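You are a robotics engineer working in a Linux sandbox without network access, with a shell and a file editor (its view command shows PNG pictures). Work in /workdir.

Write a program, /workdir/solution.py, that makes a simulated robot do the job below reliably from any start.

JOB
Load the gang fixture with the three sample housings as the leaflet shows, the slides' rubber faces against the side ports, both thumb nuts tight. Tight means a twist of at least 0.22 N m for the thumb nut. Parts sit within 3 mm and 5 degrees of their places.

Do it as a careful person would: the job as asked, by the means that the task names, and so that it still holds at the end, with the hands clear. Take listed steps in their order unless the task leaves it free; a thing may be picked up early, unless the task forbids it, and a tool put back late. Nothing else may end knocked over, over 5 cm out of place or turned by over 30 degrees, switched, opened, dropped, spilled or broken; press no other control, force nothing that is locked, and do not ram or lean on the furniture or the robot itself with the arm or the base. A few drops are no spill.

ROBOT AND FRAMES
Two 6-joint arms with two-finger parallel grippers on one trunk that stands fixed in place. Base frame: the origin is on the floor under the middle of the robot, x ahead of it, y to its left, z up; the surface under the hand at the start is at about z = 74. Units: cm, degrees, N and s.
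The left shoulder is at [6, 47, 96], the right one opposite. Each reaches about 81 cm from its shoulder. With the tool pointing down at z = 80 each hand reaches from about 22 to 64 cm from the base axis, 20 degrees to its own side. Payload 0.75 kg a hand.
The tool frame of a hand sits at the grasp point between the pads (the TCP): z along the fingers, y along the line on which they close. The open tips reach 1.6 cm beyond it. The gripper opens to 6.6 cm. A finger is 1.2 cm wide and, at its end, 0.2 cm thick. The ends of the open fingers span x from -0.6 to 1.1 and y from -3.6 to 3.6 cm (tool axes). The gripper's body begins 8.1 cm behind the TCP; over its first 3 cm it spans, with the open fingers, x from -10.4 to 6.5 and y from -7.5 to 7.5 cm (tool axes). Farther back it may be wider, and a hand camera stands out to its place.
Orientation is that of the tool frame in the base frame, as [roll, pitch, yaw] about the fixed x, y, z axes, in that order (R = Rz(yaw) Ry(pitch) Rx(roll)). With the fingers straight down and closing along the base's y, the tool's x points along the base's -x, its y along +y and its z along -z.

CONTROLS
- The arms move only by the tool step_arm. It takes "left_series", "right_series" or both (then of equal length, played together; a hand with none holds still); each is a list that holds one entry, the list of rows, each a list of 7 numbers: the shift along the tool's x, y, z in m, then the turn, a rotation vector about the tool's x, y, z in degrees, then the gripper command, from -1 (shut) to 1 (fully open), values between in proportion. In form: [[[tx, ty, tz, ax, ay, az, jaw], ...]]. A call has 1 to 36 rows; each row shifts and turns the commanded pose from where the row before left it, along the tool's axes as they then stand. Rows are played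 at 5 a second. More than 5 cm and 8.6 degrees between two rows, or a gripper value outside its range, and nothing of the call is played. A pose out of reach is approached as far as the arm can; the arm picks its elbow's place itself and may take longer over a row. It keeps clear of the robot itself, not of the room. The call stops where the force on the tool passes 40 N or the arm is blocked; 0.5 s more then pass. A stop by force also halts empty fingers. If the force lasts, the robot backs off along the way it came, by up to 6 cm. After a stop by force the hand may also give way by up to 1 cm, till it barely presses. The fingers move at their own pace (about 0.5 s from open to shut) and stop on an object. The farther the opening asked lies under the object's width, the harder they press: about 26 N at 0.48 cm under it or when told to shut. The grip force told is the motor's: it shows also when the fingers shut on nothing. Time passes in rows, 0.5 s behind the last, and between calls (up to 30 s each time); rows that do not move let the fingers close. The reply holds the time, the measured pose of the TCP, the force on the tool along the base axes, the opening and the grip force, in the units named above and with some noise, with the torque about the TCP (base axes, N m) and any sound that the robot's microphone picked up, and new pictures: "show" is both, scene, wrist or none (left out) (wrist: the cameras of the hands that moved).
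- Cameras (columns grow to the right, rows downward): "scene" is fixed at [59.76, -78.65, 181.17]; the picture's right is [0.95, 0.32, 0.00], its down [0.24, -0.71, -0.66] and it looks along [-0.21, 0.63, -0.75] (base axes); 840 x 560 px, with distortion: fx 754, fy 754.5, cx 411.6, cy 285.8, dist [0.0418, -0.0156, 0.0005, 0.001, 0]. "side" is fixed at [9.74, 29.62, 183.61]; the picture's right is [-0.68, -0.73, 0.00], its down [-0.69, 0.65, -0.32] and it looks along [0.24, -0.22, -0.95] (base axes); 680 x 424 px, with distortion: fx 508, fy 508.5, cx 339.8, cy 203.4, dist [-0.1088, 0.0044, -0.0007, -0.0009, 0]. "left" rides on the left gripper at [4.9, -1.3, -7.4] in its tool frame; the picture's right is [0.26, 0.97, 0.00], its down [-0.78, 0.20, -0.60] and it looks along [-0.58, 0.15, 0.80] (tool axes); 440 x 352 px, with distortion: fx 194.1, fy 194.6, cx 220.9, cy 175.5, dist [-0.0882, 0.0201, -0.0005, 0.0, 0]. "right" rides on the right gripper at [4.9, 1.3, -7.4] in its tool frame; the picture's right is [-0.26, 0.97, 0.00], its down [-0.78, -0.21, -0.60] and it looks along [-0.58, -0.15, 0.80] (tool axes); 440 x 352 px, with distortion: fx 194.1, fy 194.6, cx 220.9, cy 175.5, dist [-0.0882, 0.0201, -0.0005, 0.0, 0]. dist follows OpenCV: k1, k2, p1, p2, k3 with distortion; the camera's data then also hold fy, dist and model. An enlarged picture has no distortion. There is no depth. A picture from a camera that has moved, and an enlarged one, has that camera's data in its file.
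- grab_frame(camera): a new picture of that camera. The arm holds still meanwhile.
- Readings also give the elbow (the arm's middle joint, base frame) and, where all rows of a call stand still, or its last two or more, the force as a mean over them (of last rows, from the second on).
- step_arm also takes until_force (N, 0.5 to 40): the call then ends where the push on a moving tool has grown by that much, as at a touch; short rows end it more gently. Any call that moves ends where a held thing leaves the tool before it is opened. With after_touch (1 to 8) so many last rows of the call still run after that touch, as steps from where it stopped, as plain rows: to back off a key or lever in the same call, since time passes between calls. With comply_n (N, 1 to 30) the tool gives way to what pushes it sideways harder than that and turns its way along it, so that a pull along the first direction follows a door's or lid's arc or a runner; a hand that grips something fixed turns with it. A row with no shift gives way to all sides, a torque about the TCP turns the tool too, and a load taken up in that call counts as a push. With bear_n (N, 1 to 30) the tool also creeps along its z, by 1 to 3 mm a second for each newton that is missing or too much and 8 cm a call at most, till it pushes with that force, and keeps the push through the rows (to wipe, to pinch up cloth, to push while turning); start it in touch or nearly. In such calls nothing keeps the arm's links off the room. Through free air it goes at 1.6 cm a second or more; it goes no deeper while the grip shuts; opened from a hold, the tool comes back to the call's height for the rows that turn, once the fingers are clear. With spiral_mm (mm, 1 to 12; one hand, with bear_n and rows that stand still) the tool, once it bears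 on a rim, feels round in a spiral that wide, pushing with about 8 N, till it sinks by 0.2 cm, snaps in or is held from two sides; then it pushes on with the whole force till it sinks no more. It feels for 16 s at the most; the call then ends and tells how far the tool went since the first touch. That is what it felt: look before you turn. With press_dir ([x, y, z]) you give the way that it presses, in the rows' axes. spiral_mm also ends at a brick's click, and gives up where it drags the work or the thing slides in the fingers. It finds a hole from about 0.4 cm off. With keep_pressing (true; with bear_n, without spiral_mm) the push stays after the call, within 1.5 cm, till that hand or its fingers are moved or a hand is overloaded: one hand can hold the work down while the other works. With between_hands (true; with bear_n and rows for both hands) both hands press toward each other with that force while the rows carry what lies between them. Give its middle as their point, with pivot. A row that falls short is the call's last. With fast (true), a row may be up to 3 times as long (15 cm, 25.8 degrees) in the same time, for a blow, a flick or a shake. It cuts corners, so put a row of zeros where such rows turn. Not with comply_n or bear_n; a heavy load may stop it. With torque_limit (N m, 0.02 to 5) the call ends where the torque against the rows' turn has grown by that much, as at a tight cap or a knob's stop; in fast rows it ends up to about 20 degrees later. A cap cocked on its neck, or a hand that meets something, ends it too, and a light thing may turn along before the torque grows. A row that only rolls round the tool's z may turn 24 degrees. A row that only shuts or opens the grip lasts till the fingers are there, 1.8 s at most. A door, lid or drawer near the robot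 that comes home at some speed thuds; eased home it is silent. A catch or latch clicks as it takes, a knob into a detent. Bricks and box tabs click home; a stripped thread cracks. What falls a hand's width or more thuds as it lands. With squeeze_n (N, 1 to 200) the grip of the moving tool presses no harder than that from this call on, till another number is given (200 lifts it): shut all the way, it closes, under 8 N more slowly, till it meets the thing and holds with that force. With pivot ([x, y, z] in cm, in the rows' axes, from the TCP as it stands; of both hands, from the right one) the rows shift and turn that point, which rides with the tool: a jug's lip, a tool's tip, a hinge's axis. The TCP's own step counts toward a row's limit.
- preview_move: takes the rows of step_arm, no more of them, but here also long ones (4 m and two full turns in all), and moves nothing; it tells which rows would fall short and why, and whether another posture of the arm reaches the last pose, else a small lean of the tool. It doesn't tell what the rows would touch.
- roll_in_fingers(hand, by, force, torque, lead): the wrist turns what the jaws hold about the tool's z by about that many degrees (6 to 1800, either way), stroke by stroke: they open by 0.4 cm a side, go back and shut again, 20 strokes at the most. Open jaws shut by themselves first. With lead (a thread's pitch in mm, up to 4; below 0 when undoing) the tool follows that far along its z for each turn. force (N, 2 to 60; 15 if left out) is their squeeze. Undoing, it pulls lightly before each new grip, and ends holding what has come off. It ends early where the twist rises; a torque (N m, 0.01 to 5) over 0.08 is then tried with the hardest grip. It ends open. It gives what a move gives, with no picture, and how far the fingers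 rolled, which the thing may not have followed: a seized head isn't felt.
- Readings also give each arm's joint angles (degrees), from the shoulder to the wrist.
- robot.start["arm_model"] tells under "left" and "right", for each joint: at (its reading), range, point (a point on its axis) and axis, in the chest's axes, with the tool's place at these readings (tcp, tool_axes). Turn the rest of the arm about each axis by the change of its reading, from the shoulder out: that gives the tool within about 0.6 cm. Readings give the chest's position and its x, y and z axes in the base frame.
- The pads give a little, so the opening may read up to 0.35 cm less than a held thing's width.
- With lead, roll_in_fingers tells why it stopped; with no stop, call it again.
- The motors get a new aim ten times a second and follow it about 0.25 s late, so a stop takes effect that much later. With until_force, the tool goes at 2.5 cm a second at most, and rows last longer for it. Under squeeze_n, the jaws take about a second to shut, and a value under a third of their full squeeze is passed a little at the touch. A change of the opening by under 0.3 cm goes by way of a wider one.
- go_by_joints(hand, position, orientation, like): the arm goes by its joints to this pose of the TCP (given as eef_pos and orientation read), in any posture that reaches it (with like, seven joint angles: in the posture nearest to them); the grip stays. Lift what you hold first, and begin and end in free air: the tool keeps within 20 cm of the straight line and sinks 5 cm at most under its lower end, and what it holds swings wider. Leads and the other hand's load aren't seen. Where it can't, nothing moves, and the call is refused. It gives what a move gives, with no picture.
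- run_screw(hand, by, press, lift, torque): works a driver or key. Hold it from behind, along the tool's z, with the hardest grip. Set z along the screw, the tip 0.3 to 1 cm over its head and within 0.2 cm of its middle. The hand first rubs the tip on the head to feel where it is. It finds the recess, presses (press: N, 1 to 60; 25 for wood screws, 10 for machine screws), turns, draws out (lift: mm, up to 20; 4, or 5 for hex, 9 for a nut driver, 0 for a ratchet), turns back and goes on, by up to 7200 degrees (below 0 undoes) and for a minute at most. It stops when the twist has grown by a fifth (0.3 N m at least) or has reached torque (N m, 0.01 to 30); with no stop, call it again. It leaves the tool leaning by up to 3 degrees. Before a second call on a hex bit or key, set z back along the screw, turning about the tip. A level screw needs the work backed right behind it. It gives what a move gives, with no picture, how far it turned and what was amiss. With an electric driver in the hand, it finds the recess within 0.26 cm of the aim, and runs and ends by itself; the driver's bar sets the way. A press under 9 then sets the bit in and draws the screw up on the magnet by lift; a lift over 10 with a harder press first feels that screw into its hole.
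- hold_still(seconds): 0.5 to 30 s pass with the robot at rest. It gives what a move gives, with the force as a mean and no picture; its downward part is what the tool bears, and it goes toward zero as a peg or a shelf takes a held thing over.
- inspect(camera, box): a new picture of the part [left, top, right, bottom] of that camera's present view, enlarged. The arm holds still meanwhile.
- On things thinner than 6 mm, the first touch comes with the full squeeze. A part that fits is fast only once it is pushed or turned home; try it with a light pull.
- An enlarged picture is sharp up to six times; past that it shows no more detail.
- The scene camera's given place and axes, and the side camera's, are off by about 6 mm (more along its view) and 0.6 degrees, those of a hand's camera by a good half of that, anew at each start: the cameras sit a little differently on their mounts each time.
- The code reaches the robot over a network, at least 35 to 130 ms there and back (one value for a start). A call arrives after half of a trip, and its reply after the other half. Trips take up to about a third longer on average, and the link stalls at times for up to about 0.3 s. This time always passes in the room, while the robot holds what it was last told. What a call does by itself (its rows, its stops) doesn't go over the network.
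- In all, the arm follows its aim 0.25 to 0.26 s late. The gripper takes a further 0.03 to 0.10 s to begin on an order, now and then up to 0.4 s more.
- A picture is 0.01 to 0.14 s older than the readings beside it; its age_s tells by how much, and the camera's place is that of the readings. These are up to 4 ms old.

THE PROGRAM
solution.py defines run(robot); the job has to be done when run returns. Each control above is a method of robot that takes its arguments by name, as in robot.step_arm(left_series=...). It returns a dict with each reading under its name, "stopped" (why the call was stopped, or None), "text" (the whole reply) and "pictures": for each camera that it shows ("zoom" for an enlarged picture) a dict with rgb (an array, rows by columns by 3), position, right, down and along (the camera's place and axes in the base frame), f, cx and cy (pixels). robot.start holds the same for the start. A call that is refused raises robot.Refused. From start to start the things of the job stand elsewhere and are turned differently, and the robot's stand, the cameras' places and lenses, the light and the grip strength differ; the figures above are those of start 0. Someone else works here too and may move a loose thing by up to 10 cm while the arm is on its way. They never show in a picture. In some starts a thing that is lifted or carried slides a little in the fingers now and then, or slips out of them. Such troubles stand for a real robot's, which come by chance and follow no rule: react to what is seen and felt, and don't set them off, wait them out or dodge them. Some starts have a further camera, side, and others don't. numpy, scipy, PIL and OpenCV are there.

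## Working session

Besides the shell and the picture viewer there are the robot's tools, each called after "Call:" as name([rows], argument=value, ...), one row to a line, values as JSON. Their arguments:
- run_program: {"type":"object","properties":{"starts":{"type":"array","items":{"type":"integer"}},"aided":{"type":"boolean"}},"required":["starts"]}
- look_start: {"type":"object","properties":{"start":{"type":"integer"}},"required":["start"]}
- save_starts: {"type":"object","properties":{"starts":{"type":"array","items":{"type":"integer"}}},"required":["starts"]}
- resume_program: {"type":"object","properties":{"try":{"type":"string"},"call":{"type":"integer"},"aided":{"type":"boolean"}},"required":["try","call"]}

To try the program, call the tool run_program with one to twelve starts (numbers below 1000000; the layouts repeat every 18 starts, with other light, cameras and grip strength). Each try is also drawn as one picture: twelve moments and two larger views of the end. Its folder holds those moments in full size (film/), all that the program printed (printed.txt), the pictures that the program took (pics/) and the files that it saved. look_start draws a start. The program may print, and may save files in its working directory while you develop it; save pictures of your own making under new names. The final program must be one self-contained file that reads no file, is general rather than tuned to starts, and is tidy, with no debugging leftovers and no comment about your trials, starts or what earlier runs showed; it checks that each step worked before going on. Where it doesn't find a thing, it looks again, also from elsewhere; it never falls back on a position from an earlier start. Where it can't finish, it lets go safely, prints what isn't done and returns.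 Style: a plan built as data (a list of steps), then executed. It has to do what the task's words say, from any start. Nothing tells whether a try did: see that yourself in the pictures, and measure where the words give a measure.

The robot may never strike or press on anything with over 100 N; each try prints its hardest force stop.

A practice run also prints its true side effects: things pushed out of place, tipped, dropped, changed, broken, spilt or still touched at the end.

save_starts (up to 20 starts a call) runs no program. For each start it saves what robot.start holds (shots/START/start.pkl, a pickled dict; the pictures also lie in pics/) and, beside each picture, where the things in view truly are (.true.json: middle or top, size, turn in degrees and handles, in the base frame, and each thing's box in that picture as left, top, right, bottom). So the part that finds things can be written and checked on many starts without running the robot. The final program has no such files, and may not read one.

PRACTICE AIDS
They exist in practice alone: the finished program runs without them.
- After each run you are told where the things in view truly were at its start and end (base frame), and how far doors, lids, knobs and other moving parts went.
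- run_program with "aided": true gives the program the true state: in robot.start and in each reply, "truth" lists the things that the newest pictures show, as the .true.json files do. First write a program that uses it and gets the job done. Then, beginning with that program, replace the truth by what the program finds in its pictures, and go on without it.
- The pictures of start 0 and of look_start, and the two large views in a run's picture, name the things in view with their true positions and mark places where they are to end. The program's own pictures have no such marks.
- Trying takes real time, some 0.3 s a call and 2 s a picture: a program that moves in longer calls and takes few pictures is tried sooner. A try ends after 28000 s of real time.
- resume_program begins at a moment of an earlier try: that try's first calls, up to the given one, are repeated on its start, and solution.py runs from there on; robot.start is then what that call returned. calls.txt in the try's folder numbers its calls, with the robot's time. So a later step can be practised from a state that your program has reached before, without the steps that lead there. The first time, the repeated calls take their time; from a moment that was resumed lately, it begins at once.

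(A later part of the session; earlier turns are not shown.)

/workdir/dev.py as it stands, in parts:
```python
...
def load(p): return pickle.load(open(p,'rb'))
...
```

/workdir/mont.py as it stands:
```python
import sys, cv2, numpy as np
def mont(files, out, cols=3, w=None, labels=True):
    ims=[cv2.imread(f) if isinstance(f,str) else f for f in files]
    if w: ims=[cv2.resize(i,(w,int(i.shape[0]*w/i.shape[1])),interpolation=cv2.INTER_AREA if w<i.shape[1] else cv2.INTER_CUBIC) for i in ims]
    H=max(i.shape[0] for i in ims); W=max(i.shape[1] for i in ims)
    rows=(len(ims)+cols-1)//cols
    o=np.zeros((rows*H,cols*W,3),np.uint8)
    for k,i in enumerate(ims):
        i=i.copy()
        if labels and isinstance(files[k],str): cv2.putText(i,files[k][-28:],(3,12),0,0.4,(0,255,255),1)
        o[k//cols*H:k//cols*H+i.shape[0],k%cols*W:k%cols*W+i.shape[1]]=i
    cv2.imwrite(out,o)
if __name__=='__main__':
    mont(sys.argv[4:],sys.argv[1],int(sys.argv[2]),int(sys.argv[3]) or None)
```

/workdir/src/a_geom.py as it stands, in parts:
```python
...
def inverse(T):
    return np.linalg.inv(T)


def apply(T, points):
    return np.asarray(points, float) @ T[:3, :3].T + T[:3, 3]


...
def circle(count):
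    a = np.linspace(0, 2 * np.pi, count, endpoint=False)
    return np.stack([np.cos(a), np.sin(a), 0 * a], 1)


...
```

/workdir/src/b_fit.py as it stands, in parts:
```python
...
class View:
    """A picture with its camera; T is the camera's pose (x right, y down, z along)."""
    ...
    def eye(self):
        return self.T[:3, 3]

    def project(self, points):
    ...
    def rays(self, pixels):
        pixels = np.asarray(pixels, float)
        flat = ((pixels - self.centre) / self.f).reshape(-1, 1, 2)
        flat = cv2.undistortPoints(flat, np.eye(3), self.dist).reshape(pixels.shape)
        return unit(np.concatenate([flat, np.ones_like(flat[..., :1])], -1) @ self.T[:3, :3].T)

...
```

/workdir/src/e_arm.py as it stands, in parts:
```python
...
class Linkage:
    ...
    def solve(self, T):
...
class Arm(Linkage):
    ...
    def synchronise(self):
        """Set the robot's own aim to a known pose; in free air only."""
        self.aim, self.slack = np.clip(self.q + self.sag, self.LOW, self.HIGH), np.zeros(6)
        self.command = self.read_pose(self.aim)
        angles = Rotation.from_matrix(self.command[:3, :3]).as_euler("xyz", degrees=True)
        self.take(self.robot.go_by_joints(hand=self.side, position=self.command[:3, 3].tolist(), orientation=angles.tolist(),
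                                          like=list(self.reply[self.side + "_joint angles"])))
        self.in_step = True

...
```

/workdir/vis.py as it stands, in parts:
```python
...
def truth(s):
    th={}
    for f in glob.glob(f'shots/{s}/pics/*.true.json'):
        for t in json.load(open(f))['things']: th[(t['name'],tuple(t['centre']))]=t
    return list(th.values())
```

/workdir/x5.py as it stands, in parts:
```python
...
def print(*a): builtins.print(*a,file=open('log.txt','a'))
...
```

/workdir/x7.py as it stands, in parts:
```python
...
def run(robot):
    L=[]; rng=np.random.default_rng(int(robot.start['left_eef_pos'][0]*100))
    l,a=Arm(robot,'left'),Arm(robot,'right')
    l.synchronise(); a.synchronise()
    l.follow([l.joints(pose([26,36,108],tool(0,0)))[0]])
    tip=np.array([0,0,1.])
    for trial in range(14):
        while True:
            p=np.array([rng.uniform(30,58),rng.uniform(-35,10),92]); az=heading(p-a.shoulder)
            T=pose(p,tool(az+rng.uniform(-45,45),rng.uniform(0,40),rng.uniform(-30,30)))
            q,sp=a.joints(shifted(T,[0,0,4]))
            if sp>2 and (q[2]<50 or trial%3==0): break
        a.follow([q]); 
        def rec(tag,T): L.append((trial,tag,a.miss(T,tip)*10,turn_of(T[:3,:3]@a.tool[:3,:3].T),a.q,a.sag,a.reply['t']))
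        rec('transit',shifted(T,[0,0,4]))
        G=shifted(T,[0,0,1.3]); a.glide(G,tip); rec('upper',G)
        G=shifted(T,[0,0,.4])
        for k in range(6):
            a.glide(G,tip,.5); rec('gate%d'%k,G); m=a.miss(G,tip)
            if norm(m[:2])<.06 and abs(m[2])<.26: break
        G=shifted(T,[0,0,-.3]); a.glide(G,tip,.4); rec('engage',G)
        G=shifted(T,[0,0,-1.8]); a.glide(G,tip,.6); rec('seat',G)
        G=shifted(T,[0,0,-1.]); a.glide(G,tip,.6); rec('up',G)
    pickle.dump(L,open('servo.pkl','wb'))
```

View /workdir/start0/pics/000_scene.png

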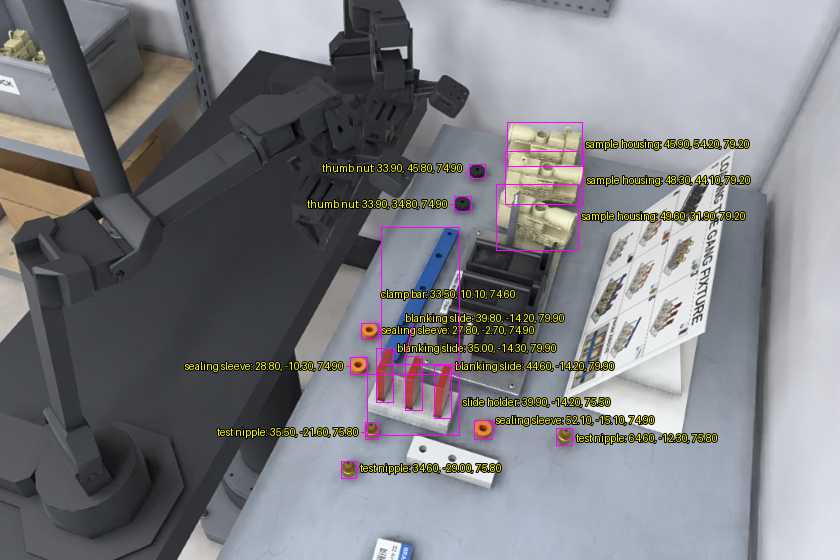

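```bash
cd /workdir && head -5 runs/004_start1/printed.txt; head -5 runs/004_start7/printed.txt; cat > t17.py <<'E'
from dev import *
lay=load('tmp/lay.pkl')
for s in (0,1,6,11,14,16,3,5):
    st=load(f'shots/{s}/start.pkl'); v=View(st['pictures']['scene']); v.T=lay[s][0]; F=lay[s][1]
    print(s, v.eye, v.eye-F[:3,3])
ims=[]
for s in (11,1,6,0):
    st=load(f'shots/{s}/start.pkl'); v=View(st['pictures']['scene']); v.T=lay[s][0]; F=lay[s][1]
    im=v.rgb[...,::-1].copy(); 
    for y,c in ((54,(0,0,255)),(58,(0,255,0)),(62,(255,0,0))):
        for z in range(-70,60,3):
            u=v.project(apply(F,[[55,y,z]]))[0]; cv2.circle(im,(int(u[0]),int(u[1])),1,c,-1)
        for x in range(-80,55,3):
            u=v.project(apply(F,[[x,y,-74]]))[0]; cv2.circle(im,(int(u[0]),int(u[1])),1,c,-1)
    ims.append(im)
mont(ims,'tmp/a.png',2)
E
python t17.py
```

```text
l park t 4.2 p [ 34.42  46.98 109.66] err [  8.42 -11.02   1.66] dq [-25.1   9.5 -11.1  -5.4  -0.3 -15.2] F [-7.0, -3.3, -0.4] w 6.44 stopped in row 18 (left hand): the force on the tool passed its limit at 40 N (the readings are from after the stop); the commanded pose is now the measured one
r park t 7.5 p [ 26.54 -57.94 107.78] err [ 0.54  0.06 -0.22] dq [-0.1  1.2 -0.6  1.  -0.1  0.2] F [4.7, -2.7, 2.5] w 6.6 
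l view t 12.6 p [ 54.17  11.23 107.82] err [ 9.48 10.72 11.43] dq [ 14.5  13.1 -48.   -3.6  39.5  63.6] F [-5.5, 4.1, -1.2] w 6.58 
l view t 13.4 p [ 54.2   11.3  107.83] err [ 9.05 11.11 11.36] dq [ 13.5  -3.  -15.1   0.1   9.6  38.4] F [-1.7, 1.2, 0.4] w 6.58 
l view t 15.0 p [ 61.78  17.39 107.68] err [12.31  8.82 11.72] dq [ 20.7   6.1 -29.8 -32.7  20.7  62.2] F [13.0, -4.2, 4.1] w 6.58 
l park t 3.6 p [ 34.14  46.5  108.19] err [  8.14 -11.5    0.19] dq [-25.9   9.6  -8.3  -5.7  -1.9 -16. ] F [-5.1, 0.6, -3.4] w 6.16 stopped in row 15 (left hand): the force on the tool passed its limit at 40 N (the readings are from after the stop); the commanded pose is now the measured one
r park t 6.5 p [ 26.25 -58.15 107.91] err [ 0.25 -0.15 -0.09] dq [-0.7  0.8 -0.5  0.8 -0.  -0.5] F [3.4, -1.4, 2.9] w 6.61 
l view t 12.4 p [ 42.72  -3.06 103.01] err [  0.29 -13.6    3.92] dq [ -7.8  18.3 -34.3  -3.8  12.5   4.2] F [-6.6, 10.5, -2.6] w 6.6 
l view t 13.8 p [ 45.66  -6.5  103.89] err [ -7.14 -10.72   4.8 ] dq [-13.9   3.3 -12.7   9.1  -3.2 -60.2] F [-4.5, 4.9, -0.1] w 6.6 
l view t 14.7 p [ 45.82  -6.52 104.12] err [  4.83 -10.36   3.98] dq [ -1.6  37.3 -74.2  -3.1  42.2 -26.4] F [-0.2, 1.3, 1.2] w 6.6 
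0 [ 59.88 -78.49 181.2 ] [ 12.93 -89.61 107.18]
1 [ 70.03 -69.35 161.77] [ 13.08 -70.47  87.75]
6 [ 46.91 -62.83 142.15] [ -0.11 -84.08  68.11]
11 [ 10.59 -70.92 141.55] [-46.55 -72.21  67.52]
14 [ 90.85 -63.17 144.38] [ 33.93 -64.43  70.36]
16 [ 30.59 -69.12 144.45] [-16.48 -80.37  70.45]
3 [  72.32 -121.01  182.96] [  15.34 -122.22  108.96]
5 [ 49.13 -75.34 144.5 ] [ -2.9  -81.47  70.49]
```

View /workdir/tmp/a.png

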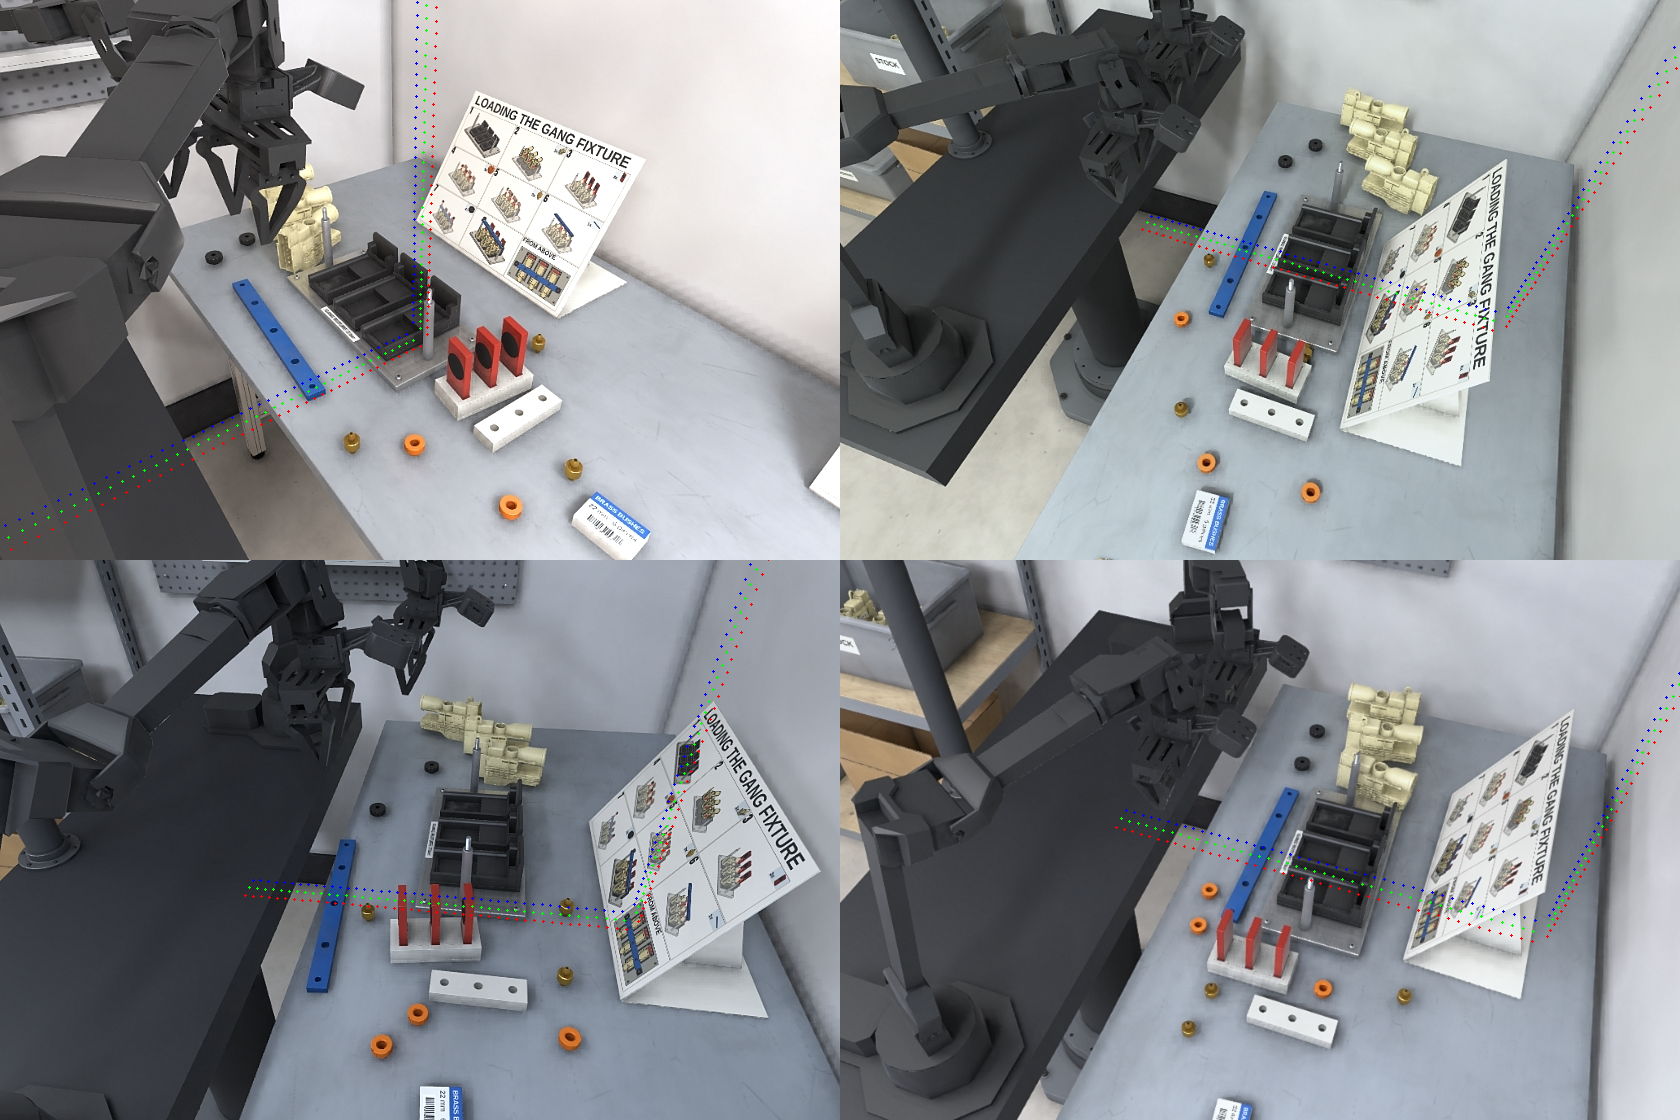

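```bash
cd /workdir && grep -n "park" x*.py | head; head -c 900 runs/004_start1/calls.txt; python - <<'E'
from dev import *
ims=[]
for s in range(18):
    st=load(f'shots/{s}/start.pkl'); print(s, np.round(st['left_eef_pos']), np.round(st['pictures']['scene']['position']), np.round(st['pictures']['scene']['along'],2))
    im=st['pictures']['scene']['rgb'][:200,:,::-1].copy(); cv2.putText(im,str(s),(3,20),0,.7,(0,0,255),2); ims.append(im)
mont(ims,'tmp/a.png',2)
E
```

```text
x2.py:10:    park={}
x2.py:13:        park[a.side]=ik(a.side,np.array([26,s*58,108.]),tool(0,0)); a.goq(park[a.side],'park')
x2.py:50:        a.goq(park[a.side],'park')
x3.py:9:        a.goq(ik(a.side,np.array([26,36 if s>0 else -60,108.]),tool(0,0)),'park')
x4.py:21:        if arm is a: arm.goq(ik('right',np.array([26,-60,108.]),tool(0,0)),'park')
x4.py:22:    b.goq(ik('left',np.array([26,36,108.]),tool(0,0)),'park')
1 4.2 s step_arm
2 7.5 s step_arm
3 7.6 s grab_frame
4 7.7 s inspect
5 7.7 s inspect
6 7.8 s inspect
7 7.9 s inspect
8 8.0 s grab_frame
9 8.0 s inspect
10 8.1 s inspect
11 8.2 s inspect
12 8.2 s inspect
13 12.6 s step_arm
14 12.7 s grab_frame
15 13.4 s step_arm
16 13.5 s grab_frame
17 15.0 s step_arm
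18 15.1 s grab_frame
19 18.2 s step_arm
20 18.3 s grab_frame
21 18.3 s inspect
22 20.2 s step_arm
23 20.3 s grab_frame
24 21.0 s step_arm
25 21.1 s grab_frame
26 23.0 s step_arm
27 23.0 s grab_frame
28 26.0 s step_arm
29 26.0 s grab_frame
30 29.3 s step_arm
31 29.3 s grab_frame
32 30.6 s step_arm
33 30.6 s grab_frame
34 32.6 s step_arm
35 32.6 s grab_frame
36 32.7 s inspect
37 33.4 s step_arm
38 34.2 s step_arm
39 34.2 s grab_frame
40 35.0 s step_arm
41 35.8 s step_arm
42 35.8 s grab_frame
43 37.4 s step_arm
44 37.4 s grab_frame
45 39.4 s step_arm
46 39.4 s grab_frame
47 41.2 s step_arm
48 40 [ 27.  10. 107.] [ 60. -79. 181.] [-0.21  0.63 -0.75]
1 [ 28.   6. 105.] [ 71. -70. 162.] [-0.22  0.56 -0.8 ]
2 [ 37.  18. 102.] [ 18. -71. 144.] [ 0.35  0.71 -0.61]
3 [ 32.  14. 102.] [  72. -121.  183.] [-0.23  0.72 -0.65]
4 [ 34.  11. 102.] [ 76. -43. 168.] [-0.32  0.41 -0.85]
5 [ 32.  14. 106.] [ 49. -76. 145.] [-0.08  0.75 -0.66]
6 [ 35.  23. 106.] [ 47. -63. 142.] [-0.1   0.78 -0.62]
7 [ 33.  12. 102.] [  8.  45. 168.] [ 0.37 -0.41 -0.83]
8 [ 34.  11. 102.] [ -32. -115.  182.] [ 0.44  0.7  -0.56]
9 [ 32.  15. 106.] [  6. -65. 196.] [ 0.29  0.5  -0.81]
10 [ 36.  21. 105.] [ -15. -104.  217.] [ 0.32  0.6  -0.73]
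11 [ 28.   8. 107.] [ 10. -71. 141.] [ 0.48  0.65 -0.59]
12 [ 27.  11. 107.] [ 11. -94. 181.] [ 0.21  0.68 -0.7 ]
13 [ 33.  13. 102.] [ 13. -66. 191.] [ 0.22  0.56 -0.8 ]
14 [ 28.   7. 107.] [ 91. -64. 145.] [-0.42  0.62 -0.66]
15 [ 31.  16. 107.] [ 45. -90. 177.] [-0.06  0.7  -0.71]
16 [ 37.  19. 102.] [ 31. -69. 145.] [ 0.12  0.75 -0.65]
17 [ 33.  14. 102.] [  7. -65. 200.] [ 0.25  0.48 -0.84]
```

View /workdir/tmp/a.png

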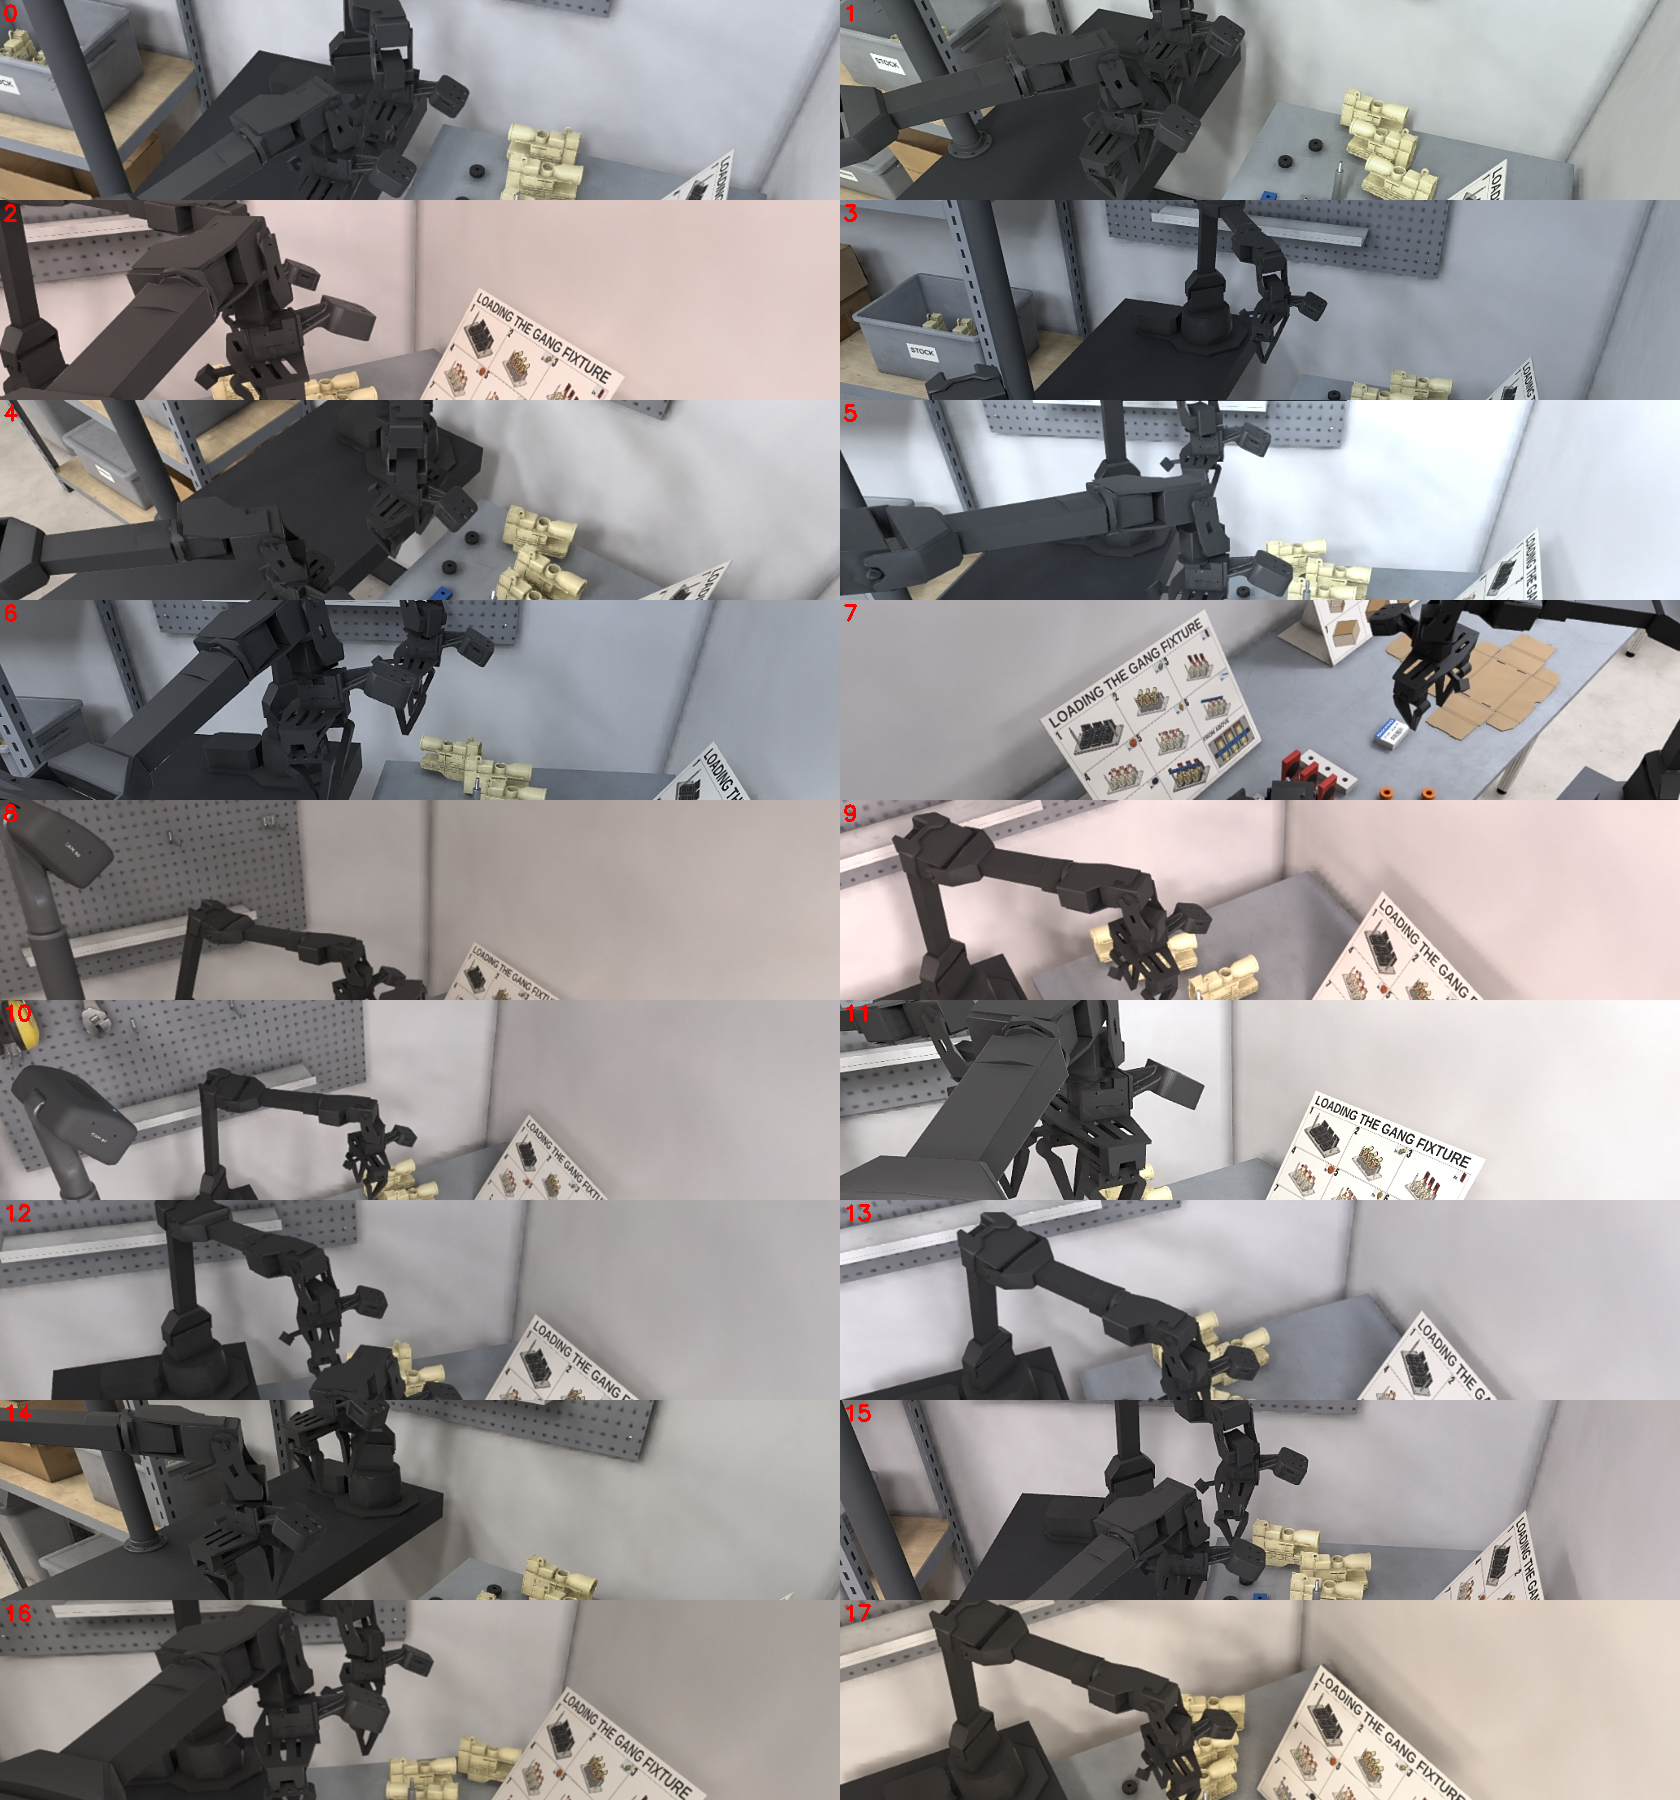

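```bash
cd /workdir && cat > t18.py <<'E'
from dev import *
lay=load('tmp/lay.pkl')
def tri(obs):
    A=np.zeros((3,3)); b=np.zeros(3); L=[]
    for s,u in obs.items():
        st=load(f'shots/{s}/start.pkl'); v=View(st['pictures']['scene']); v.T=inverse(lay[s][1])@lay[s][0]
        d=v.rays(np.array(u,float)); P=np.eye(3)-np.outer(d,d); A+=P; b+=P@v.eye; L.append((v,u))
    p=np.linalg.solve(A,b); print(p,[np.round(v.project(p)-u,1) for v,u in L])
print('pegboard corner'); tri({0:(608,16),3:(600,76),4:(667,18),5:(503,47),6:(517,44),8:(307,127),10:(366,82),12:(357,39),14:(643,58),16:(377,40)})
print('shelf front right'); tri({3:(524,41),8:(257,113),10:(315,80),12:(282,22)})
print('shelf back right'); tri({3:(526,30),8:(246,105),10:(305,68),12:(274,10)})
E
python t18.py
```

```text
pegboard corner
[ 4.92 63.67 25.32] [array([-1.4, -0.5]), array([-3.7,  1.3]), array([-4.3, -0.4]), array([-4. , -0.6]), array([-3.6,  0.1]), array([-2.7,  1.2]), array([-4.1, -0.8]), array([-2.7, -2. ]), array([-4.1,  2.4]), array([27.5, -2.8])]
shelf front right
[-12.5   52.76  36.7 ] [array([-0.2,  1. ]), array([0.5, 0.8]), array([-0. ,  0.1]), array([-0.7, -2.4])]
shelf back right
[-13.15  58.2   37.19] [array([-0.2,  1.1]), array([0.8, 1. ]), array([-0.4,  0.8]), array([-0.4, -3.6])]
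```

```bash
cd /workdir
grep -n "fingers_solid" -A12 t5.py | head -40; cat t16.py; python - <<'E'
from dev import *
st=load('shots/0/start.pkl'); print({k:v for k,v in st['pictures']['left'].items() if k!='rgb'})
print([k for k in st])
for s in range(18):
    from vis import truth
    print(s,[(t['name'],t['centre'],t['size'],t['yaw']) for t in truth(s) if 'holder' in t['name'] or 'leaf' in t['name'] or 'pack' in t['name']])
E
```

```text
6:def fingers_solid(w):
7-    out=[]
8-    for k in(-1,1):
9-        h=w/2
10-        out.append(np.array([[x,k*(h+y),z] for x,y,z in((1.0,-.1,1.8),(-.35,-.1,1.8),(1.0,.3,1.8),(-.35,.3,1.8),(2.2,.2,-4),(-2.4,.3,-5.2),(2.2,2.5,-3.6),(-2.4,2.5,-5.2),(2.2,.3,-6.5),(-2.4,.3,-7.2))]))
11-        out.append(np.array(box_corners((-2,3),(k*(h+.35),k*(h+3.5)),(-7.2,-4.1))))
12-    return Bulk(out)
13-if __name__=='__main__':
14-  SF=makef(FP); SX=fixmodel.make(XP); out=[]
15-  for s in (0,1,6,7):
16-    L=load(f'runs/004_start{s}/log.pkl'); st=L[0]['st']; F=pose([*fixmodel.C[s],74])
17-    for side in('left','right'):
18-        P=[l for l in L if l['kind']=='pic' and l['side']==side and l['tag'] in('view','back')]
--
26:            v=View(l['pic']); v.T=Tr@M; v.blockers=fingers_solid(6.6).at(Tr)
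27-            c=Tr[:3,3]-Tr[:3,2]*8
28-            f=fit_shape([v],SX,F,[1,1,1,2.5,2.5,2.5],centre=c)
29-            Tt=F@inverse(f.T)@Tr
30-            v.blurred={}; out.append(dict(s=s,side=side,tag=l['tag'],q=qread(l['r'],side),Tr=Tr,Tt=Tt,share=f.share,count=f.count,cov=np.linalg.inv(f.information+np.eye(6)*.1),c=c,v=v,T=f.T,F=F))
31-  pickle.dump(out,open('tmp/poses.pkl','wb'))
32-  for o in out:
33-    if o['s']==-1: print(o['side'][0],o['tag'],np.round(o['q']).astype(int),o['Tt'][:3,3]-o['Tr'][:3,3],turn_of(o['Tr'][:3,:3].T@o['Tt'][:3,:3]),round(o['share'],2),o['count'])
34-  print(np.round([o['share'] for o in out],2))
from dev import *
from vis import truth
lay=load('tmp/lay.pkl'); D={}
def feat(rgb):
    L=np.log(rgb.astype(np.float32)+8); return np.stack([L[...,0]-L[...,1],L[...,2]-L[...,1],L.mean(-1)],-1)
rng=np.random.default_rng(0)
SX=fixture_shape()
for s in range(18):
    st=load(f'shots/{s}/start.pkl'); v=View(st['pictures']['scene']); v.T=lay[s][0]; F=lay[s][1]; f=feat(v.rgb)
    P=apply(F,np.c_[rng.uniform(-22,25,2000),rng.uniform(-55,45,2000),np.zeros(2000)]); P=P[v.sees(P)]
    t0=np.median(sample(f,v.project(P)),0); f=f-t0
    if s<18: print(s,t0,np.exp(t0[2]).round(),end=' | ')
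    D.setdefault('table',[]).append(np.percentile(sample(f,v.project(P)),[30,70],axis=0))
    if s in(7,8,9,10,12,13,17): continue
    for t in truth(s):
        c=np.array(t['centre']); n=t['name']; R=rot_z(t.get('yaw',0))
        if n in('sealing sleeve','test nipple','thumb nut'): P=c+rng.uniform(-.6,.6,(20,3))
        elif n=='blanking slide': P=c+rng.uniform(-1,1,(20,3))*[1.8,.5,.4]@R.T+[0,0,4.5]
        elif n=='sample housing': P=c+rng.uniform(-1,1,(40,3))*[6,1.5,3]@R.T
        elif n=='clamp bar': P=c+rng.uniform(-1,1,(40,3))*[15,1,.3]@R.T
        elif n=='slide holder': P=c+rng.uniform(-1,1,(40,3))*[6,2.5,1]@R.T
        else: continue
        D.setdefault(n,[]).append(sample(f,v.project(P)))
    D.setdefault('fixture',[]).append(sample(f,v.project(apply(F,rng.uniform(-1,1,(40,3))*[6,12,1]+[0,0,2.5]))))
    D.setdefault('nipholder',[]).append(sample(f,v.project(apply(F,rng.uniform(-1,1,(40,3))*[6,1.5,0]+[2,-33,2]))))
print()
for n,d in D.items(): print(n.ljust(16),*np.percentile(np.vstack(d),[10,30,50,70,90],axis=0).T)
mont([f'shots/{s}/pics/000_{c}.png' for s in (0,2,3,7,12,16) for c in('left','right')],'tmp/a.png',4)
{'position': array([ 22.5 ,   8.13, 114.19]), 'right': array([-0.25,  0.97,  0.02]), 'down': array([0.78, 0.19, 0.59]), 'along': array([ 0.57,  0.17, -0.81]), 'f': 194.1, 'cx': 220.9, 'cy': 175.5, 'fy': 194.6, 'dist': array([-0.09,  0.02, -0.  ,  0.  ,  0.  ]), 'model': 'radial', 'age_s': 0.03}
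['stopped', 'text', 't', 'left_eef_pos', 'left_orientation', 'left_contact_force', 'left_ft_torque', 'left_width', 'left_grip_force', 'left_joint angles', 'left_elbow', 'right_eef_pos', 'right_orientation', 'right_contact_force', 'right_ft_torque', 'right_width', 'right_grip_force', 'right_joint angles', 'right_elbow', 'chest position', 'chest axes', 'pictures', 'arm_model']
0 [('slide holder', [39.9, -14.2, 75.5], [6.4, 13.6, 3.0], -89.0)]
1 [('slide holder', [55.7, -24.6, 75.5], [6.4, 13.6, 3.0], -95.0)]
2 [('slide holder', [44.0, -15.2, 75.5], [6.4, 13.6, 3.0], -89.0)]
3 []
4 [('slide holder', [43.7, -17.8, 75.5], [6.4, 13.6, 3.0], -83.0)]
5 [('nipple holder', [54.0, -27.0, 75.0], [4.0, 13.6, 2.0], -90.0)]
6 [('slide holder', [42.0, -3.8, 75.5], [6.4, 13.6, 3.0], -81.0)]
7 [('slide holder', [56.7, -22.1, 75.5], [6.4, 13.6, 3.0], -92.0)]
8 [('slide holder', [50.9, -13.2, 75.5], [6.4, 13.6, 3.0], -99.0)]
9 [('slide holder', [45.5, -13.4, 75.5], [6.4, 13.6, 3.0], -90.0)]
10 [('slide holder', [41.9, -18.4, 75.5], [6.4, 13.6, 3.0], -100.0)]
11 []
12 [('slide holder', [42.0, -19.2, 75.5], [6.4, 13.6, 3.0], -83.0)]
13 [('slide holder', [45.3, -12.0, 75.5], [6.4, 13.6, 3.0], -92.0)]
14 [('slide holder', [53.3, -24.3, 75.5], [6.4, 13.6, 3.0], -85.0)]
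15 [('slide holder', [47.7, -12.8, 75.5], [6.4, 13.6, 3.0], -86.0)]
16 [('slide holder', [49.4, -13.5, 75.5], [6.4, 13.6, 3.0], -84.0)]
17 [('slide holder', [44.5, -18.9, 75.5], [6.4, 13.6, 3.0], -82.0)]
```

```bash
cd /workdir && python - <<'E'
from dev import *
L=load('runs/004_start0/log.pkl')
for l in L[:30]:
    if l['kind']=='pic': print(l['side'],l['tag'],l['pic']['rgb'].shape,l['pic']['f'],l['pic']['cx'],l['pic']['cy'],l.get('zoom'), l['pic']['right'].tolist())
E
sed -n 1,60p x2.py | grep -n zoom; cat mont.py
```

```text
left view (352, 440, 3) 194.1 220.9 175.5 False [-0.8556, -0.4578, -0.2417]
left view (352, 440, 3) 194.1 220.9 175.5 False [-0.8356, -0.5494, 0.0016]
left view (352, 440, 3) 194.1 220.9 175.5 False [-0.8586, -0.5032, -0.0981]
left view (352, 440, 3) 194.1 220.9 175.5 False [-0.8574, -0.3935, -0.3317]
left viewzoom (351, 440, 3) 356.4 221.7 349.7 True [-0.8575, -0.3931, -0.332]
left view (352, 440, 3) 194.1 220.9 175.5 False [-0.9213, -0.3416, -0.1855]
left view (352, 440, 3) 194.1 220.9 175.5 False [-0.8121, 0.5343, -0.2347]
left view (352, 440, 3) 194.1 220.9 175.5 False [-0.6846, 0.5991, -0.4151]
left view (352, 440, 3) 194.1 220.9 175.5 False [-0.6166, 0.7362, -0.2791]
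22:            try: q=robot.inspect(camera=cam,box=box); LOG.append(dict(kind='fix',cam=cam,tag=tag,X=X,pic=q['pictures']['zoom'],truth=r['truth']))
45:                a.zoom([110,0,330,176],'viewzoom')
53:            if jaw in (1,-1): a.zoom([130,80,310,224],'fingers')
import sys, cv2, numpy as np
def mont(files, out, cols=3, w=None, labels=True):
    ims=[cv2.imread(f) if isinstance(f,str) else f for f in files]
    if w: ims=[cv2.resize(i,(w,int(i.shape[0]*w/i.shape[1])),interpolation=cv2.INTER_AREA if w<i.shape[1] else cv2.INTER_CUBIC) for i in ims]
    H=max(i.shape[0] for i in ims); W=max(i.shape[1] for i in ims)
    rows=(len(ims)+cols-1)//cols
    o=np.zeros((rows*H,cols*W,3),np.uint8)
    for k,i in enumerate(ims):
        i=i.copy()
        if labels and isinstance(files[k],str): cv2.putText(i,files[k][-28:],(3,12),0,0.4,(0,255,255),1)
        o[k//cols*H:k//cols*H+i.shape[0],k%cols*W:k%cols*W+i.shape[1]]=i
    cv2.imwrite(out,o)
if __name__=='__main__':
    mont(sys.argv[4:],sys.argv[1],int(sys.argv[2]),int(sys.argv[3]) or None)
```

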